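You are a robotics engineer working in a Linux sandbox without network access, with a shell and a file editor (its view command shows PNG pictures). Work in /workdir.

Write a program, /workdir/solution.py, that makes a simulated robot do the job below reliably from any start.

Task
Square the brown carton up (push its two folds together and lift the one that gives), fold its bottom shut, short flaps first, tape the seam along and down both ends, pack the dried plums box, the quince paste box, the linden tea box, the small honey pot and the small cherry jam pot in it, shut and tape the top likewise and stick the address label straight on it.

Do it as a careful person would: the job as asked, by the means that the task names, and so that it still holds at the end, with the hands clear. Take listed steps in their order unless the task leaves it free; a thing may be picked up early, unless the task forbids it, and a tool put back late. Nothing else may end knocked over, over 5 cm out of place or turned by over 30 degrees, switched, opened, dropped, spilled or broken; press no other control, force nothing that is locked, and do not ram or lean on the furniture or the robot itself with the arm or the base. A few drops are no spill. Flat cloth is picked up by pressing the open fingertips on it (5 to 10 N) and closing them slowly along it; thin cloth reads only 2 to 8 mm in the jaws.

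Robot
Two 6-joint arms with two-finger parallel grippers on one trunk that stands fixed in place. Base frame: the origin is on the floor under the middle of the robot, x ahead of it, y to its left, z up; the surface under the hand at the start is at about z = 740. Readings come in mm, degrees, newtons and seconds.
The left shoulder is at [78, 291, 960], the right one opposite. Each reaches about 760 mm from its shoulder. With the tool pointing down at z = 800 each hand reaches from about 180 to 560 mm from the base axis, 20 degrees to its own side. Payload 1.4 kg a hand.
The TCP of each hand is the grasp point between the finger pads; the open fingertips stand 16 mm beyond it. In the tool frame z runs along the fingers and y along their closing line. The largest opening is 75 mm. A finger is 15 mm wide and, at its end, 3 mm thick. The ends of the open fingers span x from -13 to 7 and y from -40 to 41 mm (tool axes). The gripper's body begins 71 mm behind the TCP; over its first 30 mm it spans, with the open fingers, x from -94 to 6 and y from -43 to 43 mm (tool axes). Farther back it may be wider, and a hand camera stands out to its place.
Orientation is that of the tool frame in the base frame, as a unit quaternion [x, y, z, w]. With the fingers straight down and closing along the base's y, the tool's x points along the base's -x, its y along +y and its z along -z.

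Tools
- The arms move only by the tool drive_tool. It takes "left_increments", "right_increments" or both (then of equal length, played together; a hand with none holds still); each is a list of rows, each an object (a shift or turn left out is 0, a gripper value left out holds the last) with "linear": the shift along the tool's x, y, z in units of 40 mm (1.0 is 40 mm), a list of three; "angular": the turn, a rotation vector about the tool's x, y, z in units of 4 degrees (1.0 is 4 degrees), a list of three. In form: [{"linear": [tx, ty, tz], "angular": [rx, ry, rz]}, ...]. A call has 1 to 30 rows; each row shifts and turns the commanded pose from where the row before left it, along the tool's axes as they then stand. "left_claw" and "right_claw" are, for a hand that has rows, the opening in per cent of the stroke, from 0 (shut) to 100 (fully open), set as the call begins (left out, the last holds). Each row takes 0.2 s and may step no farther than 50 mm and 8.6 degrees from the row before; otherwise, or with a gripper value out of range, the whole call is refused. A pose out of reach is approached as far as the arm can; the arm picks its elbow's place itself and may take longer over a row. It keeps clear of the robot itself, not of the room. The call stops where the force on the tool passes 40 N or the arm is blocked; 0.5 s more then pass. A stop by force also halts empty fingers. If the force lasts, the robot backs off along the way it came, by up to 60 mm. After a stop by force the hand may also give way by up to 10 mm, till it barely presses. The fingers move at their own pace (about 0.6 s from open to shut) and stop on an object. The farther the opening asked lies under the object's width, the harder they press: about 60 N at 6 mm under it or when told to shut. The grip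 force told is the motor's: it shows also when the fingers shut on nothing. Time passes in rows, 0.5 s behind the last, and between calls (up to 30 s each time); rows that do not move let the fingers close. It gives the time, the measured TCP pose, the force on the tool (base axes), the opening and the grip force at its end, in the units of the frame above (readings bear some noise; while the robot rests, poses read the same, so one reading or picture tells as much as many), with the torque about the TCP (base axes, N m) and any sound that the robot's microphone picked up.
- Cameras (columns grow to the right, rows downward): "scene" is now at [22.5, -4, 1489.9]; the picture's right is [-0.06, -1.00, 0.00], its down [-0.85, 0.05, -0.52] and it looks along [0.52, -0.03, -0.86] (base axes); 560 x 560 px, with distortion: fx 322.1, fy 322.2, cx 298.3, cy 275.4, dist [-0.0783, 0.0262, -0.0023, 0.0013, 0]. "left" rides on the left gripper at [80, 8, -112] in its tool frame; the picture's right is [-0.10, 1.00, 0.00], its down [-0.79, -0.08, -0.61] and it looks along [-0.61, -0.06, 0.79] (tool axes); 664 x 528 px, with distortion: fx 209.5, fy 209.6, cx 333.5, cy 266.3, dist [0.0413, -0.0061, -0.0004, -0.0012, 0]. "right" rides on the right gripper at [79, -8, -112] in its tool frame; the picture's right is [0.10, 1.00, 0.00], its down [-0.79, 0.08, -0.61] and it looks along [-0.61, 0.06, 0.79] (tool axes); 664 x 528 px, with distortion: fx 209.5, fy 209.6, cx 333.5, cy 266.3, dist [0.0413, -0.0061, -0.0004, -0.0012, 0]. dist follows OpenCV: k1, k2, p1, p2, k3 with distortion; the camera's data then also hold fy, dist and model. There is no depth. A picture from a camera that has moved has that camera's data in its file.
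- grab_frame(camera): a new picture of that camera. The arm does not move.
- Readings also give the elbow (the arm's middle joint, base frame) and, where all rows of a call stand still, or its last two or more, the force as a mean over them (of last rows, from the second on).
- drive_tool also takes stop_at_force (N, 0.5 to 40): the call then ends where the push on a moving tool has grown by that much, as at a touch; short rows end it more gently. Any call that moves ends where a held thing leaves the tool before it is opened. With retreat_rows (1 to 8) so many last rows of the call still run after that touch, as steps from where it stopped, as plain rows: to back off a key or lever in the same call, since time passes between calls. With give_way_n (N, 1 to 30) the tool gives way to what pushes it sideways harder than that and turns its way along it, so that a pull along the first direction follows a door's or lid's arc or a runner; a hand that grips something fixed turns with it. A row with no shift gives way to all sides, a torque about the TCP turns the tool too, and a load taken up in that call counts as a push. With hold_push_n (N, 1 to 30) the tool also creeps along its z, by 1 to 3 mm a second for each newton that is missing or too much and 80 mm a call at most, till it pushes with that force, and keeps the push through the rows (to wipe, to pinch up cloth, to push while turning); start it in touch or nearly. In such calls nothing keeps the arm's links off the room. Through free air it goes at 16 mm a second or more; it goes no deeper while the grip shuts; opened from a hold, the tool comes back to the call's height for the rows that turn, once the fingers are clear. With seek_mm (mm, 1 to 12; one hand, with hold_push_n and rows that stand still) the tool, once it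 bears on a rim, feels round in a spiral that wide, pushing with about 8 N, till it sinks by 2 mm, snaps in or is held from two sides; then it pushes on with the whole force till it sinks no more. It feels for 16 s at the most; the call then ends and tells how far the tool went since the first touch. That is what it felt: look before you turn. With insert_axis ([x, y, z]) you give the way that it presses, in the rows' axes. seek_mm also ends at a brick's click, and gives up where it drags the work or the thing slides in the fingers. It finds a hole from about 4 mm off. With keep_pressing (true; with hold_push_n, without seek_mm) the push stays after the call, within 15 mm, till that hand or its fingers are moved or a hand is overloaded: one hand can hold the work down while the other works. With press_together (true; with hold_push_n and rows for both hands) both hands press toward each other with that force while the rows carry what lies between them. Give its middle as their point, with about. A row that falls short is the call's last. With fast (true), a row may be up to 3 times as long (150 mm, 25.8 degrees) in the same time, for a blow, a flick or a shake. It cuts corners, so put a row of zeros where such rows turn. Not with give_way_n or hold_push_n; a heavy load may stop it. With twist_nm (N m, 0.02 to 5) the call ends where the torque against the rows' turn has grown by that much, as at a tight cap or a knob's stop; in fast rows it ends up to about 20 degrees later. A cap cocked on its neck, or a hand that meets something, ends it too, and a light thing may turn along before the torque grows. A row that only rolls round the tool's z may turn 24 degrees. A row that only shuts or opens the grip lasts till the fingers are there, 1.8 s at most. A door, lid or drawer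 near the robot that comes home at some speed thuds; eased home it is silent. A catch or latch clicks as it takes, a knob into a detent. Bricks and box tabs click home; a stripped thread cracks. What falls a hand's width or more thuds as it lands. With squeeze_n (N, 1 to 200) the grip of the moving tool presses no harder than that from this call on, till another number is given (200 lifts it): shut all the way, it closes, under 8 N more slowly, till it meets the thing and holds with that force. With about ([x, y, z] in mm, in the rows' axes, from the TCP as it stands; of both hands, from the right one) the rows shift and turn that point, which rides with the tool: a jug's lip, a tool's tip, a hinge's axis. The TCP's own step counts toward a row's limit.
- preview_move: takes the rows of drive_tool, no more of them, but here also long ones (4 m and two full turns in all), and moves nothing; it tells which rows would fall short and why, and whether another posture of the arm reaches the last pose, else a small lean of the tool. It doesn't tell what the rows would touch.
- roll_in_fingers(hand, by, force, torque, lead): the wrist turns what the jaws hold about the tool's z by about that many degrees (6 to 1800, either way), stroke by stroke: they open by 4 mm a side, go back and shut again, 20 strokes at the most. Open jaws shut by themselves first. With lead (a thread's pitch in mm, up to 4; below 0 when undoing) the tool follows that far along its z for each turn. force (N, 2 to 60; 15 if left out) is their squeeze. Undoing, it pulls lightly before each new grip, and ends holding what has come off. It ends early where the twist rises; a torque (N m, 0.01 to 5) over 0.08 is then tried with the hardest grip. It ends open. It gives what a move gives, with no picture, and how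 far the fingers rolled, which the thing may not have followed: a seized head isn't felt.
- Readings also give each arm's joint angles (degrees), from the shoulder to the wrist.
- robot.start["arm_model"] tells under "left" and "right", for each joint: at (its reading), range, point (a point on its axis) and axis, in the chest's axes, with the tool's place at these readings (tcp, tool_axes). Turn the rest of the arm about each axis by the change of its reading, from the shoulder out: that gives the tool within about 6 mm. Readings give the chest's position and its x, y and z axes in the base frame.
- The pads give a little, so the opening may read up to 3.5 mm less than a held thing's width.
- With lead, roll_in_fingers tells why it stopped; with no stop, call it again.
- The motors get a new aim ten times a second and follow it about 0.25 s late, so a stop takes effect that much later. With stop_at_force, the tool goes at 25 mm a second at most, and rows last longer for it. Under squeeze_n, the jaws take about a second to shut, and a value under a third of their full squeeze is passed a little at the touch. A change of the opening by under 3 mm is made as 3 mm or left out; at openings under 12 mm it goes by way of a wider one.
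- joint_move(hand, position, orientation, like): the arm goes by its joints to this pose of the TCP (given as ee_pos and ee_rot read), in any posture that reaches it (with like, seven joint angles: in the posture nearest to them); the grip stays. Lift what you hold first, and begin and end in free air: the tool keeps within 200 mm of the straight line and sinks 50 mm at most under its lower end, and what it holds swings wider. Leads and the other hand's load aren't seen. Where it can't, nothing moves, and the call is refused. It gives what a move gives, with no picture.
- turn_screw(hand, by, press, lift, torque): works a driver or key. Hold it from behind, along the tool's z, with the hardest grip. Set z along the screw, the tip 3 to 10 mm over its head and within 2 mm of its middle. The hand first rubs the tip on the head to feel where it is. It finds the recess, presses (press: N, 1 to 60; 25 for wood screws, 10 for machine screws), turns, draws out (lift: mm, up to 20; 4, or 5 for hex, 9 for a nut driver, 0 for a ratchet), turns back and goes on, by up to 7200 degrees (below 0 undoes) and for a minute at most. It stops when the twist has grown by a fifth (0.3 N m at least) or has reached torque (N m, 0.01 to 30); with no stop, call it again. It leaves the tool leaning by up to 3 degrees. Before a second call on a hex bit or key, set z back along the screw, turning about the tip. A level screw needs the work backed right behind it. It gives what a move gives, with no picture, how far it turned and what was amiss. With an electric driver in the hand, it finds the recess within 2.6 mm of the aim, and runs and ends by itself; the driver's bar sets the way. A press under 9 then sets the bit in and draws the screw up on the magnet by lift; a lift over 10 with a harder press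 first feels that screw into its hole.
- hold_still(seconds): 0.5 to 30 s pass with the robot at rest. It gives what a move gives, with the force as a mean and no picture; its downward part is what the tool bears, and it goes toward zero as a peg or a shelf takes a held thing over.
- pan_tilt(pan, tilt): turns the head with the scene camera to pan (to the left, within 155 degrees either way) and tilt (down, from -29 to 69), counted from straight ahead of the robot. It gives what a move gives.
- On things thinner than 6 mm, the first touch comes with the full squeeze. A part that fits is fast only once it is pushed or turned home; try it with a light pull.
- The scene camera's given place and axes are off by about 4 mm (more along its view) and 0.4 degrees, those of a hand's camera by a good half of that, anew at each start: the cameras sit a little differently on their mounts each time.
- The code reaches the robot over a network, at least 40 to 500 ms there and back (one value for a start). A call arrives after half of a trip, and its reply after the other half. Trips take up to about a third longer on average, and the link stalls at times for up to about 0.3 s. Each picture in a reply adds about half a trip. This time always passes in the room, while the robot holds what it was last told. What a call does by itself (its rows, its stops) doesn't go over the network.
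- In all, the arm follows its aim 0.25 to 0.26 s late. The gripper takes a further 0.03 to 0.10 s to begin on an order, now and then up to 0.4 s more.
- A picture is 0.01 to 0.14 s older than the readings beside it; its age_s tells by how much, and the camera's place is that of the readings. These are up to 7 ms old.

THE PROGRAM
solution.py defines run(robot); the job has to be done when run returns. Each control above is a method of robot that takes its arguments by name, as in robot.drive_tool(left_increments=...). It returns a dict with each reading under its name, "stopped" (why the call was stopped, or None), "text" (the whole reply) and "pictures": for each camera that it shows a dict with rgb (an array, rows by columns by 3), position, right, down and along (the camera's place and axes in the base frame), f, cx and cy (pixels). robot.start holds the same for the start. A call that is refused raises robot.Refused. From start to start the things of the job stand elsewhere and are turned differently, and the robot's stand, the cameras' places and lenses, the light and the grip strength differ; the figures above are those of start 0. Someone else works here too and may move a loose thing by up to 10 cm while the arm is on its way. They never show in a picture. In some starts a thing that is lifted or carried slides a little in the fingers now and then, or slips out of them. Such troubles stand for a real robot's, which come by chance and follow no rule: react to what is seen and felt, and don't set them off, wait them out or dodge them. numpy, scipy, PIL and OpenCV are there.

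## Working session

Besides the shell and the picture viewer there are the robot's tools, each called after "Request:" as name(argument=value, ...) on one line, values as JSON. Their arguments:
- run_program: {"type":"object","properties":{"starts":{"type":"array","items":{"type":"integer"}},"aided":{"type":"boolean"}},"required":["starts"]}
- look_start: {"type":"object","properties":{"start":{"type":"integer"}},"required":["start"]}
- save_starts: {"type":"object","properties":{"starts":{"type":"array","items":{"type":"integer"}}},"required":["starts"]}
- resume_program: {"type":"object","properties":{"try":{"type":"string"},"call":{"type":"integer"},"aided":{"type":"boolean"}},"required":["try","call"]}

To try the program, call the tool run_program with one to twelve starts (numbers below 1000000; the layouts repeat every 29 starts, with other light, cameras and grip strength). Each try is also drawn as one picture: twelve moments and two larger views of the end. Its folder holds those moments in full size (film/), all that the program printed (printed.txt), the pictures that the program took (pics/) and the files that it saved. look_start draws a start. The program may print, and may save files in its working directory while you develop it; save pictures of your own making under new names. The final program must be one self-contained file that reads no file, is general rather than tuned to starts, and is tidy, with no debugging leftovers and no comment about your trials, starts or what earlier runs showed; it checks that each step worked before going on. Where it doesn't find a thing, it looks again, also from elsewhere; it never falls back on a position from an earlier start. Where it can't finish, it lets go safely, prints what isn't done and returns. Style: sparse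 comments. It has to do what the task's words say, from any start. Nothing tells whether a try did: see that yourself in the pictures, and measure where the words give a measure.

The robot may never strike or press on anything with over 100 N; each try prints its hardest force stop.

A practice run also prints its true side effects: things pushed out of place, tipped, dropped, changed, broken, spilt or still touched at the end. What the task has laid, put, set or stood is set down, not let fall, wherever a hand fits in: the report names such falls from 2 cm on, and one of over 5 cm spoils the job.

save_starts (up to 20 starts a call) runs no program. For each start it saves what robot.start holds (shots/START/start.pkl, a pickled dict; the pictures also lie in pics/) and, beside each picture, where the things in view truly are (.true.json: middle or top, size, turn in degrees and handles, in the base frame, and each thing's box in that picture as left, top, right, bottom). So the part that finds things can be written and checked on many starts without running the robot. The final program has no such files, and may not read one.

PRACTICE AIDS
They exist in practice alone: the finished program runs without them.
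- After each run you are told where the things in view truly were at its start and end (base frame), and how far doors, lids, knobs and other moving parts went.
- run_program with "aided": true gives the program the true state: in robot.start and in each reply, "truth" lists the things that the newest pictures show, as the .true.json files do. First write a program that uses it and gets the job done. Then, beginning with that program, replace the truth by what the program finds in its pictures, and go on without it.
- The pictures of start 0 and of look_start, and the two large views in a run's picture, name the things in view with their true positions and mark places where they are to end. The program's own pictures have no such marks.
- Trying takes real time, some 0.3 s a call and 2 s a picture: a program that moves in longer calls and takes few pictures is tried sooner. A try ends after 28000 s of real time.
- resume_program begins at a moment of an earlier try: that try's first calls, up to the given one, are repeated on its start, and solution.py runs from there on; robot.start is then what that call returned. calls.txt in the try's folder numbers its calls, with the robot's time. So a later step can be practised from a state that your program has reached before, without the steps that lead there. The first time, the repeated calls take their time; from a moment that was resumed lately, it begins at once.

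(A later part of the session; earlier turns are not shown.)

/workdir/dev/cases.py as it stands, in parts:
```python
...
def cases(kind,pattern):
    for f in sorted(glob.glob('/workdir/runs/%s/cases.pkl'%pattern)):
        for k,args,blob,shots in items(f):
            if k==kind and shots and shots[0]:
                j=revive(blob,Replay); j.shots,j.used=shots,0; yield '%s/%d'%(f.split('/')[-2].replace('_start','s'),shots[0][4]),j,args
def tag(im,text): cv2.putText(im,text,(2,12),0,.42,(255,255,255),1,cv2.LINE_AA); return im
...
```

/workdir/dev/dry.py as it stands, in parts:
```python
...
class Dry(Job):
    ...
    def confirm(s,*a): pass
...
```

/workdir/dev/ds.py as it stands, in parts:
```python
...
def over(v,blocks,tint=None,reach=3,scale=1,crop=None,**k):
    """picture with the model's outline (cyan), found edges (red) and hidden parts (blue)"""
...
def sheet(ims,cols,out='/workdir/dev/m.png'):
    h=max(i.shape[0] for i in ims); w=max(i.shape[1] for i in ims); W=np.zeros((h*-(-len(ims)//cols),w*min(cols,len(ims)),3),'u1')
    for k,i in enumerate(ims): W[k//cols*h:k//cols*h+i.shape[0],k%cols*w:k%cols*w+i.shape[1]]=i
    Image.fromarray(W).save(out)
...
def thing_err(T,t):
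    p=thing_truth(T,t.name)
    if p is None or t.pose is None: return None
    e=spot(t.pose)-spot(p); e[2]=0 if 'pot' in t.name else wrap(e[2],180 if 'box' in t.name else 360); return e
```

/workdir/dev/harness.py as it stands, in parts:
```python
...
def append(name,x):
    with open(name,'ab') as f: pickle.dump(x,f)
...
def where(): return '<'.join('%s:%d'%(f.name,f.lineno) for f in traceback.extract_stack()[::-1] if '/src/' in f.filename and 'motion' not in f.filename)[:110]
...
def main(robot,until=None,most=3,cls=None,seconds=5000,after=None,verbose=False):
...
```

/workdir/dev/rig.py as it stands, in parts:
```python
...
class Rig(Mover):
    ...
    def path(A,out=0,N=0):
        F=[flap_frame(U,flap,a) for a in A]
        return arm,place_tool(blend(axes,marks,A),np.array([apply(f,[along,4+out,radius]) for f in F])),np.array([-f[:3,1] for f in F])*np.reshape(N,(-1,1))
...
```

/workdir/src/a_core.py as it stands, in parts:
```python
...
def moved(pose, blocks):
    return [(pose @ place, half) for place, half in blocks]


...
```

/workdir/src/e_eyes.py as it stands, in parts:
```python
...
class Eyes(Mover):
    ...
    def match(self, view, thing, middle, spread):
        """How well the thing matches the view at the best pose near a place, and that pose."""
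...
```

```bash
cd /workdir; cat > solution.py <<'E'
import sys; sys.path[:0]=['/workdir/src','/workdir/dev']
from harness import *
class T(Dev):
    def push(s,*m,**k):
        if 'pack' in where() and len(m[0][1])==18:
            for i in range(0,18,3): super().push((m[0][0],m[0][1][i:i+3])); s.snap('left','right','scene')
        else: return super().push(*m,**k)
    def snap(s,*c): super().snap('left','right','scene')
def run(robot): main(robot, until='pack the linden', most=0, cls=T, verbose='snap')
E
cat dev/spy.py dev/mont.py dev/old.py | cut -c1-220
```

```text
"""dev harness: logging, truth, shots, checkpoints and resume"""
import sys,pickle,glob,traceback,time,os; sys.path[:0]=['/workdir/src','/workdir/dev']
import numpy as np,cv2
np.set_printoptions(precision=1,suppress=True,linewidth=190)
LOG=None
def log(*a):
    global LOG
    LOG=LOG or open('log.txt','w'); print(*a,file=LOG,flush=True)
class Spy:
    def __init__(s,robot): s.real=robot; s.start=robot.start; s.Refused=robot.Refused; s.n=0; s.truth={}; s.last=robot.start; s.time=robot.start['time']; s.see(robot.start)
    def see(s,r): s.truth.update({t['name']:t for t in r.get('truth') or []})
    def __getattr__(s,name):
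        def call(**k):
            r=getattr(s.real,name)(**k); s.n+=1; s.last=r; s.time=r.get('time',s.time)
            if name not in('preview_move','grab_frame'):
                extra=[l for l in r['text'].split('\n') if l and not l.startswith(('left_','right_','time','chest','head','left joints','right joints','stops so far'))]
                extra=[l for l in extra if 'rip' not in l or 'snap' in l]
                if extra: log('   TEXT',s.n,*[e[:150] for e in extra])
            return r
        return call
def pack_picture(p): return dict(p,rgb=cv2.imencode('.png',np.asarray(p['rgb']))[1])
def unpack_picture(p): return dict(p,rgb=cv2.imdecode(p['rgb'],1))
import sys
from PIL import Image, ImageDraw
def mont(files,out,cols=3,crop=None,scale=1.0):
    ims=[Image.open(f).convert('RGB') for f in files]
    if crop: ims=[i.crop(crop) for i in ims]
    if scale!=1: ims=[i.resize((int(i.width*scale),int(i.height*scale)),Image.LANCZOS) for i in ims]
    w=max(i.width for i in ims);h=max(i.height for i in ims);cols=min(cols,len(ims))
    W=Image.new('RGB',(w*cols,h*((len(ims)+cols-1)//cols)))
    for k,(i,f) in enumerate(zip(ims,files)):
        ImageDraw.Draw(i).text((3,3),f.split('/')[-1][:-4],fill=(255,255,0))
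        W.paste(i,((k%cols)*w,(k//cols)*h))
    W.save(out)
if __name__=='__main__':
    import argparse
    a=argparse.ArgumentParser();a.add_argument('f',nargs='+');a.add_argument('-c',type=int,default=3);a.add_argument('-s',type=float,default=1);a.add_argument('-b');a.add_argument('-o',default='/workdir/dev/m.png')
    a=a.parse_args();mont(a.f,a.o,a.c,tuple(map(int,a.b.split(','))) if a.b else None,a.s)
"""old start-12 shots with truth"""
from ds import *
def truth_box(T,a0=90):
    a=next((t['now'] for n,t in T.items() if n.endswith(('left wall','right wall'))),None) or next((180-t['now'] for n,t in T.items() if n.endswith('back wall')),a0)
    c,n=np.cos(np.radians(a)),np.sin(np.radians(a)); k=153.
    mid={'front':np.array([0,k/2]),'back':np.array([k*c,k/2-k*n]),'left':np.array([-111.5+k*c/2,k/2-k*n/2]),'right':np.array([111.5+k*c/2,k/2-k*n/2])}
    P,Q=[],[]; fl={}
    for nm,t in T.items():
        w=nm.split()
        if nm=='brown carton': P.append([0,k/2,0]); Q.append(t['centre'])
        elif nm=='brown carton inside': P.append([0,0,-44.5]); Q.append(t['top'])
        elif nm.endswith('wall'): P.append([*mid[w[2]],0]); Q.append(t['centre'])
        elif nm.endswith('flap'): P.append([*mid[w[2]],(51 if w[2] in('front','back') else 47)*(1 if w[3]=='top' else -1)]); Q.append(t['pivot']); fl[w[2][0]+w[3][0]]=t['now']
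    P,Q=np.array(P),np.array(Q); R=Rotation.align_vectors(Q-Q.mean(0),P-P.mean(0))[0].as_matrix()
    B=frame(Q.mean(0)-R@P.mean(0),R); U=an=None
    if abs(B[2,2])>.99:
        x=B[:3,0]*np.sign(B[1,0]); U=frame(apply(B,[k*c/2,0,0]),turn(Z,heading(x))); e='t' if B[2,2]>0 else 'b'; an={}
        for w,d in(('r',X),('l',-X),('f',Y),('b',-Y)):
            f=tuple(int(round(v)) for v in(U[:3,:3].T@B[:3,:3]@d)[:2]); an[f]=fl.get(w+e)
    return B,a,U,an
def shots(run):
    st=pickle.load(open('/workdir/shots/12/start.pkl','rb')); arms={h:Arm(st,h) for h in SIDES}
    for f in sorted(glob.glob('/workdir/runs/%03d_start12/shot*.pkl'%run)):
        c,p,T,H,truth=pickle.load(open(f,'rb'))
        if c!='scene' or not truth: continue
        balls=[]
        for h,a in arms.items(): a.width=H[h][1]; balls.append(a.balls(a.joints(H[h][0])[0])[0])
        yield f[-6:-4],View(p,T,np.vstack(balls),np.array([-.12,-.15,4.8])),{t['name']:t for t in truth}
```

Request:
resume_program(try="093_start28", call=553, aided=true)

```text
start 28: the program ran to its end; ended at 1005 s after 139 calls; force stops 0; side effects: none; picture: runs/094_start28/film.png
truly, at the start (base frame, mm): brown carton middle [402.0, 63.0, 742.0], turned -59.0 degrees; dried plums box middle [410.0, 269.0, 758.0], turned 41.0 degrees; brown carton inside top [363.0, 40.0, 818.0], turned -59.0 degrees; quince paste box middle [296.0, 293.0, 754.0], turned 124.0 degrees; linden tea box middle [469.0, 417.0, 760.0], turned -125.0 degrees; small honey pot middle [368.0, -485.0, 761.0], turned -91.0 degrees; small cherry jam pot middle [573.0, -508.0, 761.0], turned 69.0 degrees; address label middle [537.0, 275.0, 815.0], turned -85.0 degrees; red tape gun middle [412.0, -305.0, 769.0], turned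 -6.0 degrees; brown carton right bottom flap middle [423.0, -140.0, 744.0], turned to -0.0 degrees (shut 90.0, open 0.0); brown carton back bottom flap middle [401.0, -111.0, 751.0], turned to 0.0 degrees (shut 90.0, open 0.0); label feeder middle [563.0, 277.0, 777.0], turned -85.0 degrees
truly, at the end (base frame, mm): brown carton middle [477.0, -16.0, 792.0], turned -113.0 degrees; dried plums box middle [425.0, -50.0, 765.0], turned -112.0 degrees; quince paste box middle [296.0, 293.0, 754.0], turned 124.0 degrees; linden tea box middle [469.0, 417.0, 760.0], turned -125.0 degrees; small honey pot middle [368.0, -485.0, 761.0], turned -91.0 degrees; small cherry jam pot middle [483.0, -453.0, 761.0], turned 159.0 degrees; address label middle [537.0, 275.0, 815.0], turned -85.0 degrees
truly, parts that move: brown carton right bottom flap turns from 90 (shut) to 0 (open) degrees: -0 at the start, -0 to 139.3 on the way, 89.9 at the end; brown carton back bottom flap turns from 90 (shut) to 0 (open) degrees: 0 at the start, -15.9 to 90.3 on the way, 90.2 at the end; brown carton left bottom flap turns from 90 (shut) to 0 (open) degrees: 0 at the start, 0 to 144.6 on the way, 89.9 at the end; brown carton left wall turns from 90 (shut) to 0 (open) degrees: 2 at the start, 2 to 135 on the way, 89.8 at the end; brown carton front bottom flap turns from 90 (shut) to 0 (open) degrees: 0 at the start, -3.8 to 90.3 on the way, 90.2 at the end; brown carton left top flap turns from 90 (shut) to 0 (open) degrees: 0 at the start, 0 to 2.4 on the way, 1.4 at the end; brown carton front top flap turns from 90 (shut) to 0 (open) degrees: 0 at the start, -3.7 to 1.3 on the way, -1 at the end; brown carton back wall turns from 90 (shut) to 0 (open) degrees: 178 at the start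, 45 to 178 on the way, 90.2 at the end
pack the linden tea box; troubles 0; sim 1005 s, real 253 s
```

```bash
cd /workdir; grep -v "  see \|confirm" runs/094_start28/log.txt | cut -c1-150 | tail -42; ls runs/094_start28/pics | tail -50 | grep png | tr '\n' ' '
```

```text
  604   962    truth snap [406.0, 14.0] 67 bb=90 bt=6 bw=90 fb=90 ft=-1 lt=1 lw=90 rb=90 rt=0 rw=90
  607   962    truth snap [406.0, 14.0] 67 bb=90 bt=6 bw=90 fb=90 ft=-1 lt=1 lw=90 rb=90 rt=0 rw=90
  608   965       l pack:106<attempt:230 [414.  -9. 895.] err [ 1.  3.  5. -0. -1.  0.] lag 6
  611   965    truth snap [406.0, 14.0] 67 bb=90 bt=6 bw=90 fb=90 ft=-1 lt=1 lw=90 rb=90 rt=0 rw=90
  614   965    truth snap [406.0, 14.0] 67 bb=90 bt=6 bw=90 fb=90 ft=-1 lt=1 lw=90 rb=90 rt=0 rw=90
  615   968       l pack:106<attempt:230 [417. -13. 861.] err [ 2.  3.  4. -0. -1.  0.] lag 5
  618   968    truth snap [406.0, 14.0] 67 bb=90 bt=6 bw=90 fb=90 ft=-1 lb=90 lt=1 rb=90 rt=0 rw=90
  621   968    truth snap [406.0, 14.0] 67 bb=90 bt=6 bw=90 fb=90 ft=-1 lb=90 lt=1 rb=90 rt=0 rw=90
  622   970       l pack:106<attempt:230 [423. -18. 839.] err [ 3.  2.  8. -0. -1.  0.] lag 6
  625   970    truth snap [406.0, 14.0] 67 bb=90 bt=6 bw=90 fb=90 ft=-1 lb=90 lw=90 rb=90 rt=0 rw=90
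  628   970    truth snap [406.0, 14.0] 67 bb=90 bt=6 bw=90 fb=90 ft=-1 lb=90 lw=90 rb=90 rt=0 rw=90
  629   973       l pack:106<attempt:230 [427. -20. 815.] err [ 1.  1.  6. -0. -0.  0.] lag 13
  632   973    truth snap [406.0, 14.0] 67 bb=90 bt=6 bw=90 fb=90 ft=-1 lb=90 lw=90 rb=90 rt=0 rw=90
  635   973    truth snap [406.0, 14.0] 67 bb=90 bt=6 bw=90 fb=90 ft=-1 lb=90 lw=90 rb=90 rt=0 rw=90
  636   975       l pack:107<attempt:230 [427. -25. 811.] err [ 0. -3.  2. -1. -0. -0.] lag 10
  637   976       l pack:107<attempt:230 [427. -23. 811.] err [ 1. -2.  2. -0. -1. -0.] lag 5
  638   977       l pack:108<attempt:230 [426. -22. 792.] err [-1.  0.  1.  0. -0. -0.] lag 7
  641   977    truth snap [406.0, 14.0] 67 bb=90 bt=6 bw=90 fb=90 ft=-1 lb=90 lt=1 rb=90 rt=0 rw=90
  643   980       l pack:112<attempt:230 [422. -17. 813.] err [ 1. -1. -4.  0. -0. -0.] lag 17
  646   980    truth snap [406.0, 14.0] 67 bb=90 bt=6 bw=90 fb=90 ft=-1 lb=90 lt=1 rb=90 rt=0 rw=90
  649   980    truth snap [406.0, 14.0] 67 bb=90 bt=6 bw=90 fb=90 ft=-1 lb=90 lt=1 rb=90 rt=0 rw=90
  650   983       l pack:112<attempt:230 [419. -16. 840.] err [ 3.  1. -5.  0.  0.  0.] lag 17
  653   983    truth snap [406.0, 14.0] 67 bb=90 bt=6 bw=90 fb=90 ft=-1 lb=90 lw=90 rb=90 rt=0 rw=90
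  656   983    truth snap [406.0, 14.0] 67 bb=90 bt=6 bw=90 fb=90 ft=-1 lb=90 lw=90 rb=90 rt=0 rw=90
  657   986       l pack:112<attempt:230 [417. -13. 874.] err [ 3.  0. -5. -0. -0.  0.] lag 16
  660   986    truth snap [406.0, 14.0] 67 bb=90 bt=6 bw=90 fb=90 ft=-1 lt=1 lw=90 rb=90 rt=0 rw=90
  663   986    truth snap [406.0, 14.0] 67 bb=90 bt=6 bw=90 fb=90 ft=-1 lt=1 lw=90 rb=90 rt=0 rw=90
  664   989       l pack:112<attempt:230 [415. -10. 908.] err [ 3. -1. -4.  0. -0.  0.] lag 15
  667   989    truth snap [406.0, 14.0] 67 bb=90 bt=6 bw=90 fb=90 ft=-1 lt=1 lw=90 rb=90 rt=0 rw=90
  670   989    truth snap [406.0, 14.0] 67 bb=90 bt=6 bw=90 fb=90 ft=-1 lt=1 lw=90 rb=90 rt=0 rw=90
  671   991       l pack:112<attempt:230 [411.  -7. 940.] err [ 2. -2. -4. -0.  0. -0.] lag 16
  674   991    truth snap [406.0, 14.0] 67 bb=90 bt=6 bw=90 fb=90 ft=-1 lt=1 lw=90 rb=90 rt=0 rw=90
  677   991    truth snap [406.0, 14.0] 67 bb=90 bt=6 bw=90 fb=90 ft=-1 lt=1 lw=90 rb=90 rt=0 rw=90
  678   994       l pack:112<attempt:230 [408.  -5. 973.] err [ 1. -3. -5. -0.  0. -0.] lag 16
  681   994    truth snap [406.0, 14.0] 67 bt=6 bw=90 fb=90 ft=-1 lt=1 lw=90 rb=90 rt=0 rw=90
  684   994    truth snap [406.0, 14.0] 67 bt=6 bw=90 fb=90 ft=-1 lt=1 lw=90 rt=0 rw=90
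  685   996 MARK 15 pack the dried plums box
  688  1005       l park:114<locate:235<see_box:258<pack:90<attempt: [ 182.  527. 1111.] err [-0. -1.  2.  1.  1.  0.] lag 7
  691  1005    truth snap 
  692  1005   box [406.8  12.1  67.3] [0, 0, 5, 0] expected [406.9  12.4  67.1] [0, 0, 0, 0]
  692  1005    truth  
  692  1005 END pack the linden tea box
717_left.png 718_right.png 719_scene.png 721_left.png 722_right.png 723_scene.png 724_left.png 725_right.png 726_scene.png 728_left.png 729_right.png 730_scene.png 731_left.png 732_right.png 733_scene.png 735_left.png 736_right.png 737_scene.png 738_left.png 739_right.png 740_scene.png 745_left.png 746_right.png 747_scene.png 748_scene.png 
```

```bash
cd /workdir; grep -v "  see \|confirm" runs/094_start28/log.txt | cut -c1-150 | head -26; ls runs/094_start28/pics | grep png | head -32| tr '\n' ' '
```

```text
resumed /workdir/runs/093_start28/marks.pkl 553
  554   924 MARK 15 pack the dried plums box
  555   924   box [406.9  12.4  67.1] [0, 0, 0, 0] expected [407.   12.4  67.1] [0, 0, 0, 0]
  555   924    truth  [406.0, 14.0] 67 
  555   924   ready room 13
  558   931       l reach:51<take_up:81<pack:102<attempt:230 [359. 379. 830.] err [-1. -1. -0. -0. -0.  0.] lag 8
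  561   931    truth snap [406.   13.6  67.4] z 792.4 skew -0 [1.4, None, 5.7, -1.0]
  564   935       l reach:56<take_up:81<pack:102<attempt:230 [359. 376. 808.] err [-2. -1. -1. -0.  0.  0.] lag 7
  567   935    truth snap [406.   13.6  67.4] z 792.4 skew -0 [1.4, None, 5.7, -1.0]
  568   937       l reach:57<take_up:81<pack:102<attempt:230 [363. 370. 775.] err [-1. -1. -1. -0.  0.  0.] lag 7
  571   937    truth snap [406.   13.7  67.3] z 792.3 skew -0 [1.4, None, 5.7, -1.0]
  572   939       l reach:58<take_up:81<pack:102<attempt:230 [363. 372. 775.] err [-2.  0. -1.  0.  0.  0.] lag 6
  573   940       l reach:58<take_up:81<pack:102<attempt:230 [364. 370. 775.] err [-1. -2. -1. -0.  0.  0.] lag 7
  574   941       l reach:58<take_up:81<pack:102<attempt:230 [364. 371. 776.] err [-1. -0. -1.  0.  0. -0.] lag 10
  576   944   grip left 51.1
  577   946       l take_up:86<pack:102<attempt:230 [361. 371. 787.] err [-4. -0. -5.  0.  1. -0.] lag 17
  580   946    truth snap [406.   13.6  67.4] z 792.4 skew -0 [1.4, None, 5.7, -1.0]
  581   948       l take_up:87<pack:102<attempt:230 [362. 371. 818.] err [-3. -0. -4.  0.  1. -0.] lag 15
  584   948    truth snap [406.   13.6  67.4] z 792.4 skew -0 [1.4, None, 5.7, -1.0]
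  586   953       l pack:104<attempt:230 [403.  -5. 974.] err [-5. -4. -4.  0.  1. -0.] lag 5
  589   953    truth snap [406.0, 14.0] 67 bt=6 bw=90 ft=-1 lt=1 lw=90 rb=90 rt=0 rw=90
  590   955       l pack:104<attempt:230 [405.  -2. 975.] err [-2. -0. -2.  1.  0. -0.] lag 13
  591   956       l pack:104<attempt:230 [407.  -3. 976.] err [-1. -1. -2.  0.  0. -0.] lag 13
  592   957       l pack:104<attempt:230 [407.  -1. 974.] err [ 0.  1. -3.  0.  0. -0.] lag 17
  593   958       l pack:104<attempt:230 [408.  -1. 976.] err [ 1.  1. -2.  0.  0.  0.] lag 18
  594   960       l pack:106<attempt:230 [409.  -1. 959.] err [ 0.  3.  3.  0. -0.  0.] lag 6
611_scene.png 615_left.png 616_right.png 617_scene.png 619_left.png 621_left.png 622_right.png 623_scene.png 625_left.png 626_right.png 627_scene.png 634_left.png 635_right.png 636_scene.png 638_left.png 639_right.png 640_scene.png 643_left.png 644_right.png 645_scene.png 651_left.png 652_right.png 653_scene.png 654_left.png 655_right.png 656_scene.png 658_left.png 659_right.png 660_scene.png 661_left.png 662_right.png 663_scene.png 
```

```bash
cd /workdir; for s in 25 27 1; do echo == $s; grep -v "  see \|confirm\|truth  *$" runs/093_start$s/log.txt | grep -m1 -B7 -A17 "blocked" | sed 's/(the readings.*one.)/../; s/expected.*//' | cut -c1-190; done
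```

```text
== 25
  400   772   box [385.  -81.1  97.9] [86, 86, 36, 0] 
  400   772    truth  [386.0, -79.0] 96 
  401   774 MARK 12 fold the other long flap of the bottom
  402   774   box [384.8 -81.   97.8] [86, 86, 36, 0] 
  402   774    truth  [386.0, -79.0] 96 
  402   774   ready room 13
  415   799   grip left 2.8
   TEXT 417 stopped in row 16 (left hand): the arm was blocked; the commanded pose is now the measured one
  417   808 TROUBLE Trouble('stopped in row 16 (left hand): the arm was blocked; the commanded pose is now the measured one') drive:67<push:91<turning:212<fold_long:226<attempt:230
  420   808    truth snap [388.9 -83.1  98.6] z 866.9 skew -1 [88.8, 89.1, 32.7, 77.7]
  429   828 MARK 12 fold the other long flap of the bottom
  430   828   box [348.4 -26.   74.8] [86, 86, 29, 0] 
  430   828   carry [348.4 -26.   74.8] [ 490. -135.  132.]
  444   853 TROUBLE Trouble('the fingers have missed the flap') pinch:169<carry:184<ready:207<fold_long:205<attempt:230
  447   853    truth snap [348.6 -25.9  75.7] z 866.3 skew -0 [86.2, 86.3, 32.8, 42.9]
  455   872 MARK 12 fold the other long flap of the bottom
  456   872   box [348.5 -26.1  74.9] [86, 86, 29, 0] 
  456   872   carry [348.5 -26.1  74.9] [ 490. -135.  132.]
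  467   892 TROUBLE Trouble('the fingers have missed the flap') pinch:169<carry:184<ready:207<fold_long:205<attempt:230
  470   892    truth snap [348.6 -25.9  75.7] z 866.3 skew -0 [86.2, 86.3, 32.8, 42.9]
  470   892 END GAVE UP at fold the other long flap of the bottom
== 27
  778  1310   grip left 2.8
  798  1353 MARK 21 fold a long flap of the top
  802  1361   box [462.2 -97.8  90.3] [86, 86, 33, 0] 
  803  1362 MARK 22 fold the other long flap of the top
  804  1362   box [462.2 -97.9  90.4] [86, 86, 33, 0] 
  804  1362   ready room 11
  817  1383   grip left 2.8
   TEXT 819 stopped in row 16 (left hand): the arm was blocked; the commanded pose is now the measured one
  819  1391 TROUBLE Trouble('stopped in row 16 (left hand): the arm was blocked; the commanded pose is now the measured one') drive:67<push:91<turning:212<fold_long:226<attempt:230
  822  1391    truth snap [462.5 -96.9  89.7] z 792.1 skew -0 [88.9, 88.8, 36.5, 77.4]
  832  1409 MARK 22 fold the other long flap of the top
  833  1409   box [462.7 -97.4  90.1] [86, 86, 33, 0] 
  833  1409   ready room 11
  845  1429 TROUBLE Trouble('the fingers have missed the flap') pinch:169<fold_long:214<attempt:230
  848  1429    truth snap [462.8 -96.8  90. ] z 792.0 skew -0 [86.2, 85.8, 36.5, 40.3]
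  856  1443 MARK 22 fold the other long flap of the top
  857  1443   box [462.6 -97.4  90.1] [86, 86, 33, 0] 
  857  1443   ready room 11
  867  1461 TROUBLE Trouble('the fingers have missed the flap') pinch:169<fold_long:214<attempt:230
  870  1461    truth snap [462.8 -96.8  90. ] z 792.0 skew -0 [86.2, 85.8, 36.5, 40.3]
  878  1475 MARK 22 fold the other long flap of the top
  879  1475   box [462.6 -97.4  90.2] [86, 86, 33, 0] 
  879  1475   ready room 11
  892  1496 TROUBLE Trouble('the fingers have missed the flap') pinch:169<fold_long:214<attempt:230
  895  1496    truth snap [462.8 -96.8  90. ] z 792.0 skew -0 [86.2, 85.8, 36.5, 40.3]
== 1
  348   614   box [480.8 -99.6  93.8] [86, 82, 32, 0] 
  348   614    truth  [478.0, -97.0] 93 
  349   616 MARK 12 fold the other long flap of the bottom
  350   616   box [480.8 -99.6  93.8] [86, 82, 32, 0] 
  350   616    truth  [478.0, -97.0] 93 
  350   616   ready room 12
  364   638   grip left 2.6
   TEXT 366 stopped in row 16 (left hand): the arm was blocked; the commanded pose is now the measured one
  366   646 TROUBLE Trouble('stopped in row 16 (left hand): the arm was blocked; the commanded pose is now the measured one') drive:67<push:91<turning:212<fold_long:226<attempt:230
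  369   646    truth snap [ 483.7 -102.8   94.1] z 866.6 skew -0 [88.8, 89.0, 29.1, 77.8]
  378   662 MARK 12 fold the other long flap of the bottom
  379   662   box [486.  -72.7  99.9] [86, 89, 25, -10] 
  379   662   carry [486.  -72.7  99.9] [490.  15. 102.]
  387   680 TROUBLE Trouble('the fingers have missed the flap') pinch:169<carry:184<ready:207<fold_long:205<attempt:230
  390   680    truth snap [484.2 -72.4  99. ] z 866.3 skew -0 [85.7, 86.6, 29.4, 41.6]
  397   693 MARK 12 fold the other long flap of the bottom
  398   693   box [486.1 -72.7 100. ] [86, 89, 25, -10] 
  398   693   carry [486.1 -72.7 100. ] [490.  15. 102.]
  407   711 TROUBLE Trouble('the fingers have missed the flap') pinch:169<carry:184<ready:207<fold_long:205<attempt:230
  410   711    truth snap [484.2 -72.4  99. ] z 866.3 skew -0 [85.7, 86.6, 29.4, 41.6]
  417   724 MARK 12 fold the other long flap of the bottom
  418   724   box [486.  -72.8  99.8] [86, 89, 25, -10] 
  418   724   carry [486.  -72.8  99.8] [490.  15. 102.]
  430   746 TROUBLE Trouble('the fingers have missed the flap') pinch:169<carry:184<ready:207<fold_long:205<attempt:230
  433   746    truth snap [484.2 -72.4  99. ] z 866.3 skew -0 [85.7, 86.6, 29.4, 41.6]
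```

```bash
cd /workdir; f(){ grep -v "  see \|confirm\|truth  *$" runs/093_start$1/log.txt | grep -m1 -B$3 -A$4 "$2" | sed 's/(the readings.*one.)/../; s/expected.*//' | cut -c1-230; }; echo == 23; f 23 "TEXT 1017" 22 8; echo == 24; f 24 TROUBLE 12 12;  echo == 5; f 5 "roller has left" 12 3; f 5 "cannot reach" 14 2
```

```text
== 23
  919  1525   box [ 522.8 -135.9  149.9] [86, 86, 34, 44] 
  919  1525    truth  [522.0, -133.0] 150 
  919  1525   carry [ 522.8 -135.9  149.9] [ 490. -135.  132.]
  929  1543   grip left 2.7
  934  1550       l release:64<carry:188<ready:207<tape_up:162<attem [425.   3. 875.] err [  3.  12. -12.   1.   1.   2.] lag 13
  935  1552       l park:114<locate:235<see_box:258<ready:208<tape_u [415.  10. 878.] err [  3.  13. -11.   1.   1.   2.] lag 12
  938  1557   box [ 483.4 -140.9  130.4] [86, 86, 34, 39] 
  938  1557    truth  [484.0, -139.0] 130 
  938  1557   ready room 13
  952  1577   grip right 21.7
  956  1581   gun in hand [ 0.7 -0.4 -2.6 -0.2 -0.5 -0.2] roller [ 0.3 -1.  -0.7]
  972  1609   gun in hand [ 0.7 -0.3 -2.7 -0.1 -0.5 -0.2] roller [ 0.4 -1.  -0.8]
  978  1615      (-129,1,4) (-123,0,4) (-121,0,4)R (-121,0,4)
  978  1615   felt [1.8 0.  0. ]
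  982  1620      (-120,1,14) (-120,2,20)R (-120,2,34) (-120,2,41)R
  983  1621      (-125,1,43)
  986  1624      (-128,-3,65) (-118,-0,70) (-102,-0,67)
  991  1628      (-102,-1,67) (-102,-2,67) (-102,-1,66) (-101,0,65) (-101,0,64)
  996  1635      (-91,0,63)R (-64,3,63)R (-40,2,63)R (-20,2,63)R (-6,2,63)R
 1006  1654      (21,4,62)R (33,2,62) (52,2,62)R (68,3,60)R (85,4,60)R (104,3,60)R
 1007  1655      (108,-3,63)
 1007  1655   felt [ 0.  -0.  -0.3]
   TEXT 1017 left hand out of reach, approached as far as the arm can: row 4 (row 4: the arm would meet the other arm; short by 14.0 mm and 2.0 degrees)
 1017  1671 TROUBLE Trouble('an arm fell short of its path') drive:67<push:91<lean_on:68<lay_tape:146<tape_up:168<attempt:230
 1020  1671    truth snap [ 484.  -139.3  130.3] z 792.0 skew -1 [90.0, None, 90.1, 90.3]
 1023  1675       l release:64<let_go:221<attempt:234 [512. -47. 859.] err [-11.   7. -30.   4.   5.   1.] lag 36
   TEXT 1025 right hand out of reach, approached as far as the arm can: row 1 (row 1: the arm would meet the other arm; short by 9.0 mm and 0.0 degrees)
 1025  1677   put tape gun [ 359.5 -529.7   24.6]
   TEXT 1026 right hand out of reach, approached as far as the arm can: row 1 (row 1: the arm would meet the other arm; short by 22.0 mm and 3.0 degrees)
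   TEXT 1027 right hand out of reach, approached as far as the arm can: row 1 (row 1: the arm would meet the other arm; short by 25.0 mm and 4.0 degrees)
 1028  1680 MARK 23 tape the top
== 24
  419   763   box [ 495.7 -138.8  133.6] [86, 86, 31, 40] 
  419   763    truth  [494.0, -139.0] 133 
  419   763   carry [ 495.7 -138.8  133.6] [460. -75. 138.]
  433   789   grip left 2.7
  442   806   box [465.5 -74.6 139.3] [86, 86, 31, 40] 
  442   806    truth  [464.0, -75.0] 139 
  442   806   ready room 13
  457   833   grip right 21.8
  461   838   gun in hand [ 9.8  0.2 -0.3  0.2  0.9  1. ] roller [10.8  3.6 -3.6]
  469   856       l lay_tape:123<tape_up:168<attempt:230 [385.  -1. 880.] err [-29.  29. -51.   7.   9.   1.] lag 38
  474   866   gun in hand [10.2  0.3 -0.9  0.   0.6  0.9] roller [10.9  3.4 -3.1]
  482   876      (-131,1,8) (-116,-0,7) (-90,1,8)
  482   876 TROUBLE Trouble('the roller has left the carton') roll:104<lay_tape:131<tape_up:168<attempt:230
  485   876    truth snap [413.6 -77.3 139.8] z 866.4 skew -3 [142.4, 89.1, 42.3, 68.5]
  486   880       l let_go:211<attempt:234 [407. -21. 919.] err [ -7.   9. -11.   0.   2.   1.] lag 17
  490   886   put tape gun [ 411.6 -379.5 -109. ]
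  506   921 MARK 13 tape the bottom
  507   921   box [392.6 -84.9 143.5] [86, 86, 40, 35] 
  507   921    truth  [389.0, -84.0] 143 
  507   921   carry [392.6 -84.9 143.5] [ 445. -150.  138.]
  518   945   grip left 2.7
  526   962   box [ 444.9 -148.8  138.5] [86, 86, 40, 35] 
  526   962    truth  [442.0, -147.0] 138 fb=42
  526   962   ready room 12
  526   962 TROUBLE Trouble('there is no room to take the tape gun') enough:37<choose_grasp:76<tape_up:165<attempt:230
== 5
  475   844       r take_up:87<tape_up:165<attempt:230 [ 535. -454.  798.] err [ -4.  -0. -14.  -0.   2.  -0.] lag 49
  477   845   gun in hand [ 5.7 -0.3  3.  -0.8 -5.2  0.2] roller [ 2.4  1.1 21.8]
  491   872   gun in hand [ 7.  -0.1  0.3 -0.2 -6.   0.6] roller [ 3.2  2.3 21.8]
  500   883      (-127,4,2) (-116,1,4) (-113,0,4) (-113,0,4)
  500   883   felt [9. 0. 0.]
  504   888      (-113,0,11) (-113,1,22) (-112,1,33) (-112,1,47)
  505   889      (-116,2,51)
  508   893      (-123,-3,59) (-107,0,60) (-99,-0,67)
  513   898      (-99,-0,66) (-99,-0,65) (-98,0,61) (-97,1,60) (-97,1,60)
  518   905      (-96,1,60) (-95,1,60) (-92,0,60) (-82,1,66) (-77,1,69)
  519   907       l lean_on:68<lay_tape:136<tape_up:168<attempt:230 [432. -73. 943.] err [-7.  4. 13.  0. -1.  1.] lag 12
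  524   919      (108,43,53) (76,24,45)
  524   919 TROUBLE Trouble('the roller has left the carton') roll:104<stretch:116<lay_tape:140<tape_up:168<attempt:230
  527   919    truth snap [352.0, -70.0] 159 bb=29 bw=92 fb=46 lb=88 lw=88 rb=112 rt=0
  530   924       r let_go:213<attempt:234 [ 458.  -86. 1163.] err [-0.  3. 15.  1. -3. -0.] lag 41
  530   924   put tape gun [ 543.2 -428.8 -110. ]
  666  1156   grip left 2.7
  671  1166       l release:64<carry:188<ready:207<tape_up:162<attem [459. -22. 975.] err [ -2.  -1. -19.   1.   2.  -0.] lag 15
  675  1173   box [492.7 -89.8 139. ] [86, 86, 49, 29] 
  675  1173   ready room 8
  678  1182       r reach:51<take_up:81<tape_up:165<attempt:230 [ 554. -418.  810.] err [13.  4. -6.  0. -2.  0.] lag 16
  693  1200   grip right 21.8
  697  1205   gun in hand [ 5.1  0.1 -2.5 -0.5  2.5  0.1] roller [  6.2   0.6 -11.1]
  707  1224       l lay_tape:123<tape_up:168<attempt:230 [428. -34. 934.] err [-13.  12.   3.   1.   2.   0.] lag 92
  715  1236   gun in hand [ 5.1  0.1 -2.8 -0.4  2.5  0.3] roller [  6.4   1.2 -11.6]
  724  1247      (-129,-0,4) (-117,1,5) (-115,1,5) (-115,1,5)
  724  1247   felt [ 7.7 -0.   0. ]
  728  1252      (-113,3,9) (-113,2,26) (-113,1,42) (-114,1,45)
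  729  1253      (-119,1,44)
  729  1253     
  729  1253 TROUBLE Trouble('the right hand cannot reach along its path') push:86<roll:101<round_edge:109<lay_tape:134<tape_up:168<attempt:230
  732  1253    truth snap [503.9 -68.  134.3] z 866.2 skew 0 [89.0, 89.0, 79.0, 39.5]
  733  1256       l let_go:211<attempt:234 [434. -37. 943.] err [-8.  8. 12. -0.  0.  1.] lag 12
```

```bash
cd /workdir; f(){ grep -v "truth  *$" runs/093_start$1/log.txt | grep -m1 -B$3 -A$4 "$2" | sed 's/(the readings.*one.)/../; s/expected.*//; s/<attempt.*//' | cut -c1-170; }; echo == 2; f 2 TROUBLE 6 8; echo == 3; f 3 TROUBLE 3 26;  echo == 13; f 13 TROUBLE 3 20; echo == 25;  f 25 TROUBLE 3 14; echo == 26; tail -5 runs/093_start26/log.txt; grep -n "def bar_hold" -A8 dev/rig.py | cut -c1-200
```

```text
== 2
  132   183 MARK 5 move the cherry jam pot out of the way
  133   183   see cherry jam pot [ 560.7 -420.2    0.3] err [-4.3  2.8  0. ]
  138   189   confirm cherry jam pot moved [ 2.  -5.6  0. ] err [-2.3 -2.8  0. ]
  143   197   grip right 51.4
  144   199       r take_up:86<set_aside:72
   TEXT 145 stopped in row 5 (right hand): the held thing left the tool; the commanded pose is now the measured one
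  145   201 TROUBLE Trouble('stopped in row 5 (right hand): the held thing left the tool; the commanded pose is now the measured one') drive:67<push:91<slide:94<take_up:8
  148   201    truth snap tube 2 [432.9  72.1 819.4] x [   0.7 -100.     1.6] z [100.    0.7   0.3]
  155   212 MARK 5 move the cherry jam pot out of the way
  156   212   see cherry jam pot [ 555.5 -417.8    0.1] err [-4.5  3.2  0. ]
  156   212 TROUBLE Trouble('there is no room to take the cherry jam pot') enough:37<coax:162<set_aside:66
  159   212    truth snap 
  162   219 MARK 5 move the cherry jam pot out of the way
  163   219   see cherry jam pot [ 555.5 -417.8    0. ] err [-4.5  3.2  0. ]
  163   219 TROUBLE Trouble('there is no room to take the cherry jam pot') enough:37<coax:162<set_aside:66
== 3
  129   192   see linden tea box [401.4 542.6  59.8] err [ 0.4  0.6 -0.2]
  130   194 MARK 5 move the quince paste box out of the way
  131   194   see quince paste box [619.6 396.  107. ] err [ 0.6  1.  -1. ]
  140   205 TROUBLE Trouble('the quince paste box is not where it was') confirm:214<reach:54<take_up:81<set_aside:72
  143   205    truth snap tube 2 [439.2  51.9 819.5] x [-37.6 -92.6  -3.2] z [ 92.7 -37.6   0.3]
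  150   216 MARK 5 move the quince paste box out of the way
  159   225   see quince paste box [560.7 395.9 107.6] err [-4.3 -1.1  0.6]
  172   247   drag [560.7 395.9 107.6] [575.7 410.9 107.6]
  173   248 MARK 5 move the quince paste box out of the way
  186   262   see quince paste box [565.8 401.1 106.7] err [-5.2 -0.9 -0.3]
  191   271       l reach:51<take_up:81<set_aside:72
  192   272       l reach:51<take_up:81<set_aside:72
  194   274       l reach:51<take_up:81<set_aside:72
  198   278   confirm quince paste box moved [7.1 2.6 0.6] err [2.  1.7 0.3]
  206   291   grip left 27.0
  206   291 TROUBLE Trouble('the quince paste box is not in the hand') check_held:95<take_up:85<set_aside:72
  209   291    truth snap tube 2 [439.2  51.9 819.5] x [-37.6 -92.6  -3.2] z [ 92.7 -37.6   0.3]
  216   302 MARK 5 move the quince paste box out of the way
  219   304   see quince paste box [576.6 430.7  73.7] err [ 9.6 13.7 -9.3]
  230   317 TROUBLE Trouble('the quince paste box is not where it was') confirm:214<reach:54<take_up:81<set_aside:72
  233   317    truth snap tube 2 [439.2  51.9 819.5] x [-37.6 -92.6  -3.2] z [ 92.7 -37.6   0.3]
  240   329 MARK 5 move the quince paste box out of the way
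  241   329   see quince paste box [575.3 430.7  76. ] err [ 8.3 13.7 -7. ]
  247   338       l reach:51<take_up:81<set_aside:72
  250   340   confirm quince paste box moved [0. 0. 0.] err [ 8.3 13.7 -7. ]
  258   353   grip left 27.0
  258   353 TROUBLE Trouble('the quince paste box is not in the hand') check_held:95<take_up:85<set_aside:72
  261   353    truth snap tube 2 [439.2  51.9 819.5] x [-37.6 -92.6  -3.2] z [ 92.7 -37.6   0.3]
  268   365 MARK 5 move the quince paste box out of the way
  269   365   see quince paste box [589.1 427.9  64.1] err [ 11.1  13.9 -11.9]
== 13
   91   164 MARK 1 find a place for the tape gun
   92   166 MARK 2 move the quince paste box out of the way
   93   166   see quince paste box [293.2 311.5 139.3] err [-0.8  1.5  0.3]
   99   178 TROUBLE Trouble('the quince paste box is not where it was') confirm:214<reach:54<take_up:81<set_aside:72
  102   178    truth snap tube 2 [313.9 115.  820.4] x [ 99.4 -10.5  -0.1] z [10.5 99.4 -0.2]
  109   194 MARK 2 move the quince paste box out of the way
  110   194   see quince paste box [293.3 311.5 139.4] err [-0.7  1.5  0.4]
  116   205   confirm quince paste box moved [0. 0. 0.] err [-0.7  1.5  0.4]
  124   223   grip left 59.2
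  124   223 TROUBLE Trouble('the quince paste box is not in the hand') check_held:95<take_up:85<set_aside:72
  127   223    truth snap tube 2 [313.6 114.5 820.2] x [ 99.4 -10.5   0.7] z [10.5 99.4  0.6]
  131   231       l release:64<let_go:221
  135   240 MARK 2 move the quince paste box out of the way
  136   240   see quince paste box [298.  316.  133.1] err [-1.   2.  -0.9]
  142   251   confirm quince paste box moved [0. 0. 0.] err [-1.   2.  -0.9]
   TEXT 147 stopped in row 2 (left hand): the force on the tool passed its limit at 46 N (the readings are from after the stop); the commanded pose is now the mea
  147   260 TROUBLE Trouble('stopped in row 2 (left hand): the force on the tool passed its limit at 46 N .. drive:67<settle:174<reach:58<take_up:81<set_aside:72
  150   260    truth snap tube 2 [313.9 115.  820.4] x [ 99.4 -10.5  -0.1] z [10.5 99.4 -0.2]
  160   281 MARK 2 move the quince paste box out of the way
  161   281   see quince paste box [298.  316.  133.5] err [-1.   2.  -0.5]
  168   294   confirm quince paste box moved [0. 0. 0.] err [-1.   2.  -0.5]
   TEXT 171 stopped in row 2 (left hand): the force on the tool passed its limit at 49 N (the readings are from after the stop); the commanded pose is now the mea
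  171   300 TROUBLE Trouble('stopped in row 2 (left hand): the force on the tool passed its limit at 49 N .. drive:67<settle:174<reach:58<take_up:81<set_aside:72
  174   300    truth snap tube 2 [313.9 115.  820.4] x [ 99.4 -10.5  -0.1] z [10.5 99.4 -0.2]
== 25
   97   166   see quince paste box [325.4 405.9 155.3] err [-6.6 -0.1  1.3]
   98   168 MARK 4 move the linden tea box out of the way
   99   168   see linden tea box [401.5 266.9 138.1] err [-5.5  0.9  0.1]
  106   179 TROUBLE Trouble('the linden tea box is not where it was') confirm:214<reach:54<take_up:81<set_aside:72
  109   179    truth snap tube 2 [338.7  53.4 820.2] x [ 37.  -92.9   0.6] z [92.9 37.1  1. ]
  116   195 MARK 4 move the linden tea box out of the way
  117   195   see linden tea box [386.9 317.4 136.1] err [-6.1  0.4  0.1]
  118   198 MARK 5 move the cherry jam pot out of the way
  119   198   see cherry jam pot [ 427.9 -501.    -0.1] err [-0.1 -0.   0. ]
  126   208   confirm cherry jam pot moved [-1.5 -2.9  0. ] err [-1.5 -3.   0. ]
  131   218   grip right 51.5
  133   222   put cherry jam pot [ 485. -410.  -60.]
  141   237 MARK 5 move the cherry jam pot out of the way
  144   242   see cherry jam pot [ 485.6 -404.4   -0.1] err [-1.4  1.6  0. ]
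  145   244 MARK 6 move the dried plums box out of the way
  146   244   see dried plums box [581.4  14.2  73.1] err [-4.6  1.2  0.1]
  153   257   confirm dried plums box moved [ 4.   4.4 -0.3] err [-0.7  5.6 -0.2]
  161   271   grip left 58.9
== 26
  133   180 MARK 7 move the tape gun out of the way
  134   180   see tape gun [ 435.3 -250.9  -15.3] err None
  142   190   confirm tape gun moved [-4.4 -3.2 -0.3] err [-1.9 -3.7  0.5]
  150   200   grip right 21.8
  152   204   put tape gun [ 575. -505.   50.]
376:def bar_hold(b,U,flap,an):
377-    R=b.right; w=R.width; R.width=0
378-    holds=np.array([frame([62,-16*flap[1],47],turn(Z,yw)@turn(X,s)@turn(Y,-52.5)@DOWN@turn(Z,180))@frame([8,0,-14]) for s in range(-40,41,5) for yw in(-10,0,10)])
379-    bl=[p for i,p in enumerate(panels(U,{**an,flap:30})) if i>3 or i%2==0]
380-    s,_,H=best_hold(b,[R],holds,[(U,0,bl),(U@frame([0,0,45]),0,bl),(U@frame([-25,0,100]),0,[])],excuse=0); R.width=w
381-    return s,H
```

```bash
cd /workdir; export OMP_NUM_THREADS=1 OPENBLAS_NUM_THREADS=1; cat dev/cases.py | cut -c1-200; sed -n '/^def over/,/^def thing_truth/p' dev/ds.py | cut -c1-200; cat dev/mark.py; tail -4 runs/093_start26/calls.txt; cat runs/093_start26/printed.txt
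```

```text
"""replay perception cases: python3 dev/cases.py KIND RUNGLOB [-o] ; overlays -> dev/m.png"""
import sys; sys.path[:0]=['/workdir/src','/workdir/dev']
from mark import *
from ds import over,sheet
class Out(Exception): pass
class Replay(Job):
    def park(s,*a): pass
    def wait(s,t): pass
    def travel(s,*a,**k): pass
    def take(s,r): return r
    def look(s,c='scene'):
        own=[x for x in s.shots if x[0]==c]
        if s.used>=len(own): raise Out
        c,p,R,s.now,n=own[s.used]; s.used+=1
        for h,a in s.arms.items(): a.read_q,a.read_pose,a.width=R[h]
        s.robot.grab_frame=lambda camera:{'pictures':{camera:unpack_picture(p)}}; s.scene=(None,None)
        s.view=super().look(c); return s.view
def cases(kind,pattern):
    for f in sorted(glob.glob('/workdir/runs/%s/cases.pkl'%pattern)):
        for k,args,blob,shots in items(f):
            if k==kind and shots and shots[0]:
                j=revive(blob,Replay); j.shots,j.used=shots,0; yield '%s/%d'%(f.split('/')[-2].replace('_start','s'),shots[0][4]),j,args
def tag(im,text): cv2.putText(im,text,(2,12),0,.42,(255,255,255),1,cv2.LINE_AA); return im
if __name__=='__main__':
    ims=[]
    for name,j,args in cases('box',sys.argv[1]):
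        want=[round(j.angles[f]) for f in FLAPS]; t=time.time()
        try: j.see_box()
        except (Out,Trouble): print(name,'NOT FOUND'); continue
        got=[round(j.angles[f]) for f in FLAPS]; w=j.now.get('brown carton'); e=''
        if w: p=apply(inverse(j.box),w['centre']); e=np.array([p[0],abs(p[1])-HALF[1],wrap(w['yaw']-spot(j.box)[2],180)]).round(1)
        print(name,spot(j.box),want,'->',got,'err',e,'%.1fs'%(time.time()-t))
        ims.append(tag(over(j.view,panels(j.box,j.angles),crop=240),name))
    sheet(ims[-24:],6)
def over(v,blocks,tint=None,reach=3,scale=1,crop=None,**k):
    """picture with the model's outline (cyan), found edges (red) and hidden parts (blue)"""
    im=np.clip(v.rgb-6,0,255).astype('u1'); im[v.clear<.5]=im[v.clear<.5]//2+np.array([0,0,70],'u1')
    P=v.project(outline(blocks,v.pose[:3,3],3)[0]) if blocks else np.zeros((0,2)); o=np.zeros(2)
    if crop:
        C=np.clip(P,0,660); m=(C.min(0)+C.max(0))/2; r=max(np.ptp(C,axis=0).max()*.6,15); o=np.round(m-r); n=int(2*r); scale=crop/n
        im=np.array(Image.fromarray(im).crop([*o.astype(int),*(o+n).astype(int)]))
    im=cv2.resize(im,(crop,crop),interpolation=cv2.INTER_CUBIC) if crop else cv2.resize(im,None,fx=scale,fy=scale,interpolation=cv2.INTER_AREA if scale<1 else cv2.INTER_CUBIC)
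    def dots(P,c,r):
        for p in ((P-o+.5)*scale-.5).round().astype(int): cv2.circle(im,tuple(int(x) for x in np.clip(p,-9,9999)),r,c,-1)
    dots(P,(0,255,255),0)
    if tint: dots(find_edges(v,blocks,tint,reach,**k)[2],(255,0,0),1)
    return im
def sheet(ims,cols,out='/workdir/dev/m.png'):
    h=max(i.shape[0] for i in ims); w=max(i.shape[1] for i in ims); W=np.zeros((h*-(-len(ims)//cols),w*min(cols,len(ims)),3),'u1')
    for k,i in enumerate(ims): W[k//cols*h:k//cols*h+i.shape[0],k%cols*w:k%cols*w+i.shape[1]]=i
    Image.fromarray(W).save(out)
def cal(b,shots,K): return b.calibrate([s[2] for s in shots],{a:np.array([q for x,q,_ in shots if x is a]) for a in b.arms.values()},K)
def calibrated(n,cls=None):
    b,shots,T=replay(n,cls); b.find_table(shots[0][2]); arms,b.head_error,K,poses=pickle.load(open('/tmp/cal%d.pkl'%n,'rb'))
    for h,a in b.arms.items(): vars(a).update(vars(arms[h]))
    for s,p in zip(shots,poses): s[2].pose=p
    return b,[s[2] for s in shots],T,K
def thing_truth(T,name):
"""load(run_start, call) -> Dry job at that checkpoint"""
import sys; sys.path[:0]=['/workdir/src','/workdir/dev']
from dry import *
from harness import items,unpack_picture
def revive(blob,cls=Dry):
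    j=cls(Mock(pickle.load(open('/workdir/shots/12/start.pkl','rb')))); saved=pickle.loads(blob)
    for t,new in zip([saved['gun'],saved['label'],*saved['goods']],all_things()):
        vars(t).update({k:v for k,v in vars(new).items() if k not in vars(t) or k in('marks','body','second','tint','sign')})
    for h in SIDES: vars(saved['arms'][h]).update({k:v for k,v in vars(j.arms[h]).items() if k not in vars(saved['arms'][h])})
    vars(j).update(saved); j.notes=[]; return j
def load(run,call):
    return revive(next(m[4] for m in items('/workdir/runs/%s/marks.pkl'%run) if m[2]==call))
def describe(R): z=R[:3,2]; return '(lean %.0f to %.0f, x to %.0f/%.0f)'%(np.degrees(np.arccos(-z[2])),heading(z),heading(R[:3,0]),np.degrees(np.arcsin(R[2,0])))
149 198.9 s drive_tool
150 200.0 s hold_still
151 202.0 s drive_tool
152 203.6 s drive_tool
```

```bash
cd /workdir; export OMP_NUM_THREADS=1 OPENBLAS_NUM_THREADS=1; cat > dev/conf.py <<'E'
"""replay confirm cases: python3 dev/conf.py RUNGLOB -> scores, overlays of the doubtful ones"""
import sys; sys.path[:0]=['/workdir/src','/workdir/dev']
from cases import *
from ds import thing_err,thing_truth
ims=[]; errs=[]
for name,j,(side,tn) in cases('confirm',sys.argv[1]):
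    t=next(t for t in(j.gun,j.label,*j.goods) if t.name==tn); before=t.pose; t.doubted=None
    try: j.confirm(j.arms[side],t); ok=True
    except Trouble: ok=False
    score,pose=j.match(j.view,t,before[:2,3],12); e=thing_err(j.now,t); errs.append((tn,e))
    if not ok or e is None or np.abs(e).max()>4.5:
        print(name,tn,ok,'%.2f'%score,e); ims.append(tag(over(j.view,moved(t.pose,t.marks),crop=220),name+' %.2f'%score))
for n in sorted({n for n,_ in errs}):
    E=np.array([e for m,e in errs if m==n and e is not None]); len(E) and print(n,len(E),'median abs',np.median(np.abs(E),0))
sheet(ims[:24],6)
E
timeout 500 python3 dev/conf.py '093_*'
```

```text
093s0/413 tape gun True 0.85 [-3.8 -6.  -0.4]
093s1/111 quince paste box True 0.68 [ 3.4  8.2 -5. ]
093s1/140 cherry jam pot True 0.65 [19.4 -4.4  0. ]
093s1/169 tape gun True 0.82 [ 4.2 -5.7 -0.7]
093s13/99 quince paste box False 0.36 [-0.8  1.5  0.3]
093s13/116 quince paste box False 0.26 [-0.7  1.5  0.4]
093s13/142 quince paste box False 0.42 [-1.   2.  -0.9]
093s13/168 quince paste box False 0.43 [-1.   2.  -0.5]
093s13/215 quince paste box False 0.39 [-1.   1.9 -1. ]
093s24/137 honey pot True 0.86 [-3.8 -5.5  0. ]
093s24/162 cherry jam pot True 0.86 [-2.3 -5.4  0. ]
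093s25/106 linden tea box False 0.08 [  8.5 -50.1   2.1]
093s25/153 dried plums box True 0.64 [-0.7  5.6 -0.2]
093s25/207 dried plums box True 0.64 [-2.9  9.5 -0.4]
093s27/138 cherry jam pot True 0.47 [ 5.1 -2.7  0. ]
093s27/563 dried plums box True 0.69 [-0.7  7.1 -2.3]
093s27/595 linden tea box True 0.67 [-3.5  5.6 -0.4]
093s27/691 quince paste box True 0.74 [-0.9  5.7 -0.9]
093s28/170 tape gun True 0.83 [ 4.5 -1.1 -0.9]
093s3/140 quince paste box False 0.07 [54.6 -1.  -0. ]
093s3/230 quince paste box False 0.41 [ 9.6 13.7 -9.3]
093s3/250 quince paste box False 0.36 [ 8.3 13.7 -7. ]
093s3/279 quince paste box False 0.45 [ 11.1  13.9 -11.9]
093s3/298 quince paste box False 0.43 [ 11.1  14.2 -11.7]
093s5/100 quince paste box True 0.77 [-4.7  2.  -1. ]
093s5/162 linden tea box True 0.50 [-13.5   0.1  -5. ]
093s5/571 tape gun True 0.81 [-1.1 -5.1 -0.3]
cherry jam pot 12 median abs [2.3 2.7 0. ]
dried plums box 11 median abs [1.8 1.1 0.5]
honey pot 7 median abs [2.8 1.7 0. ]
linden tea box 6 median abs [3.3 3.1 0.5]
quince paste box 20 median abs [2.2 2.  0.6]
tape gun 16 median abs [1.8 3.2 0.5]
```

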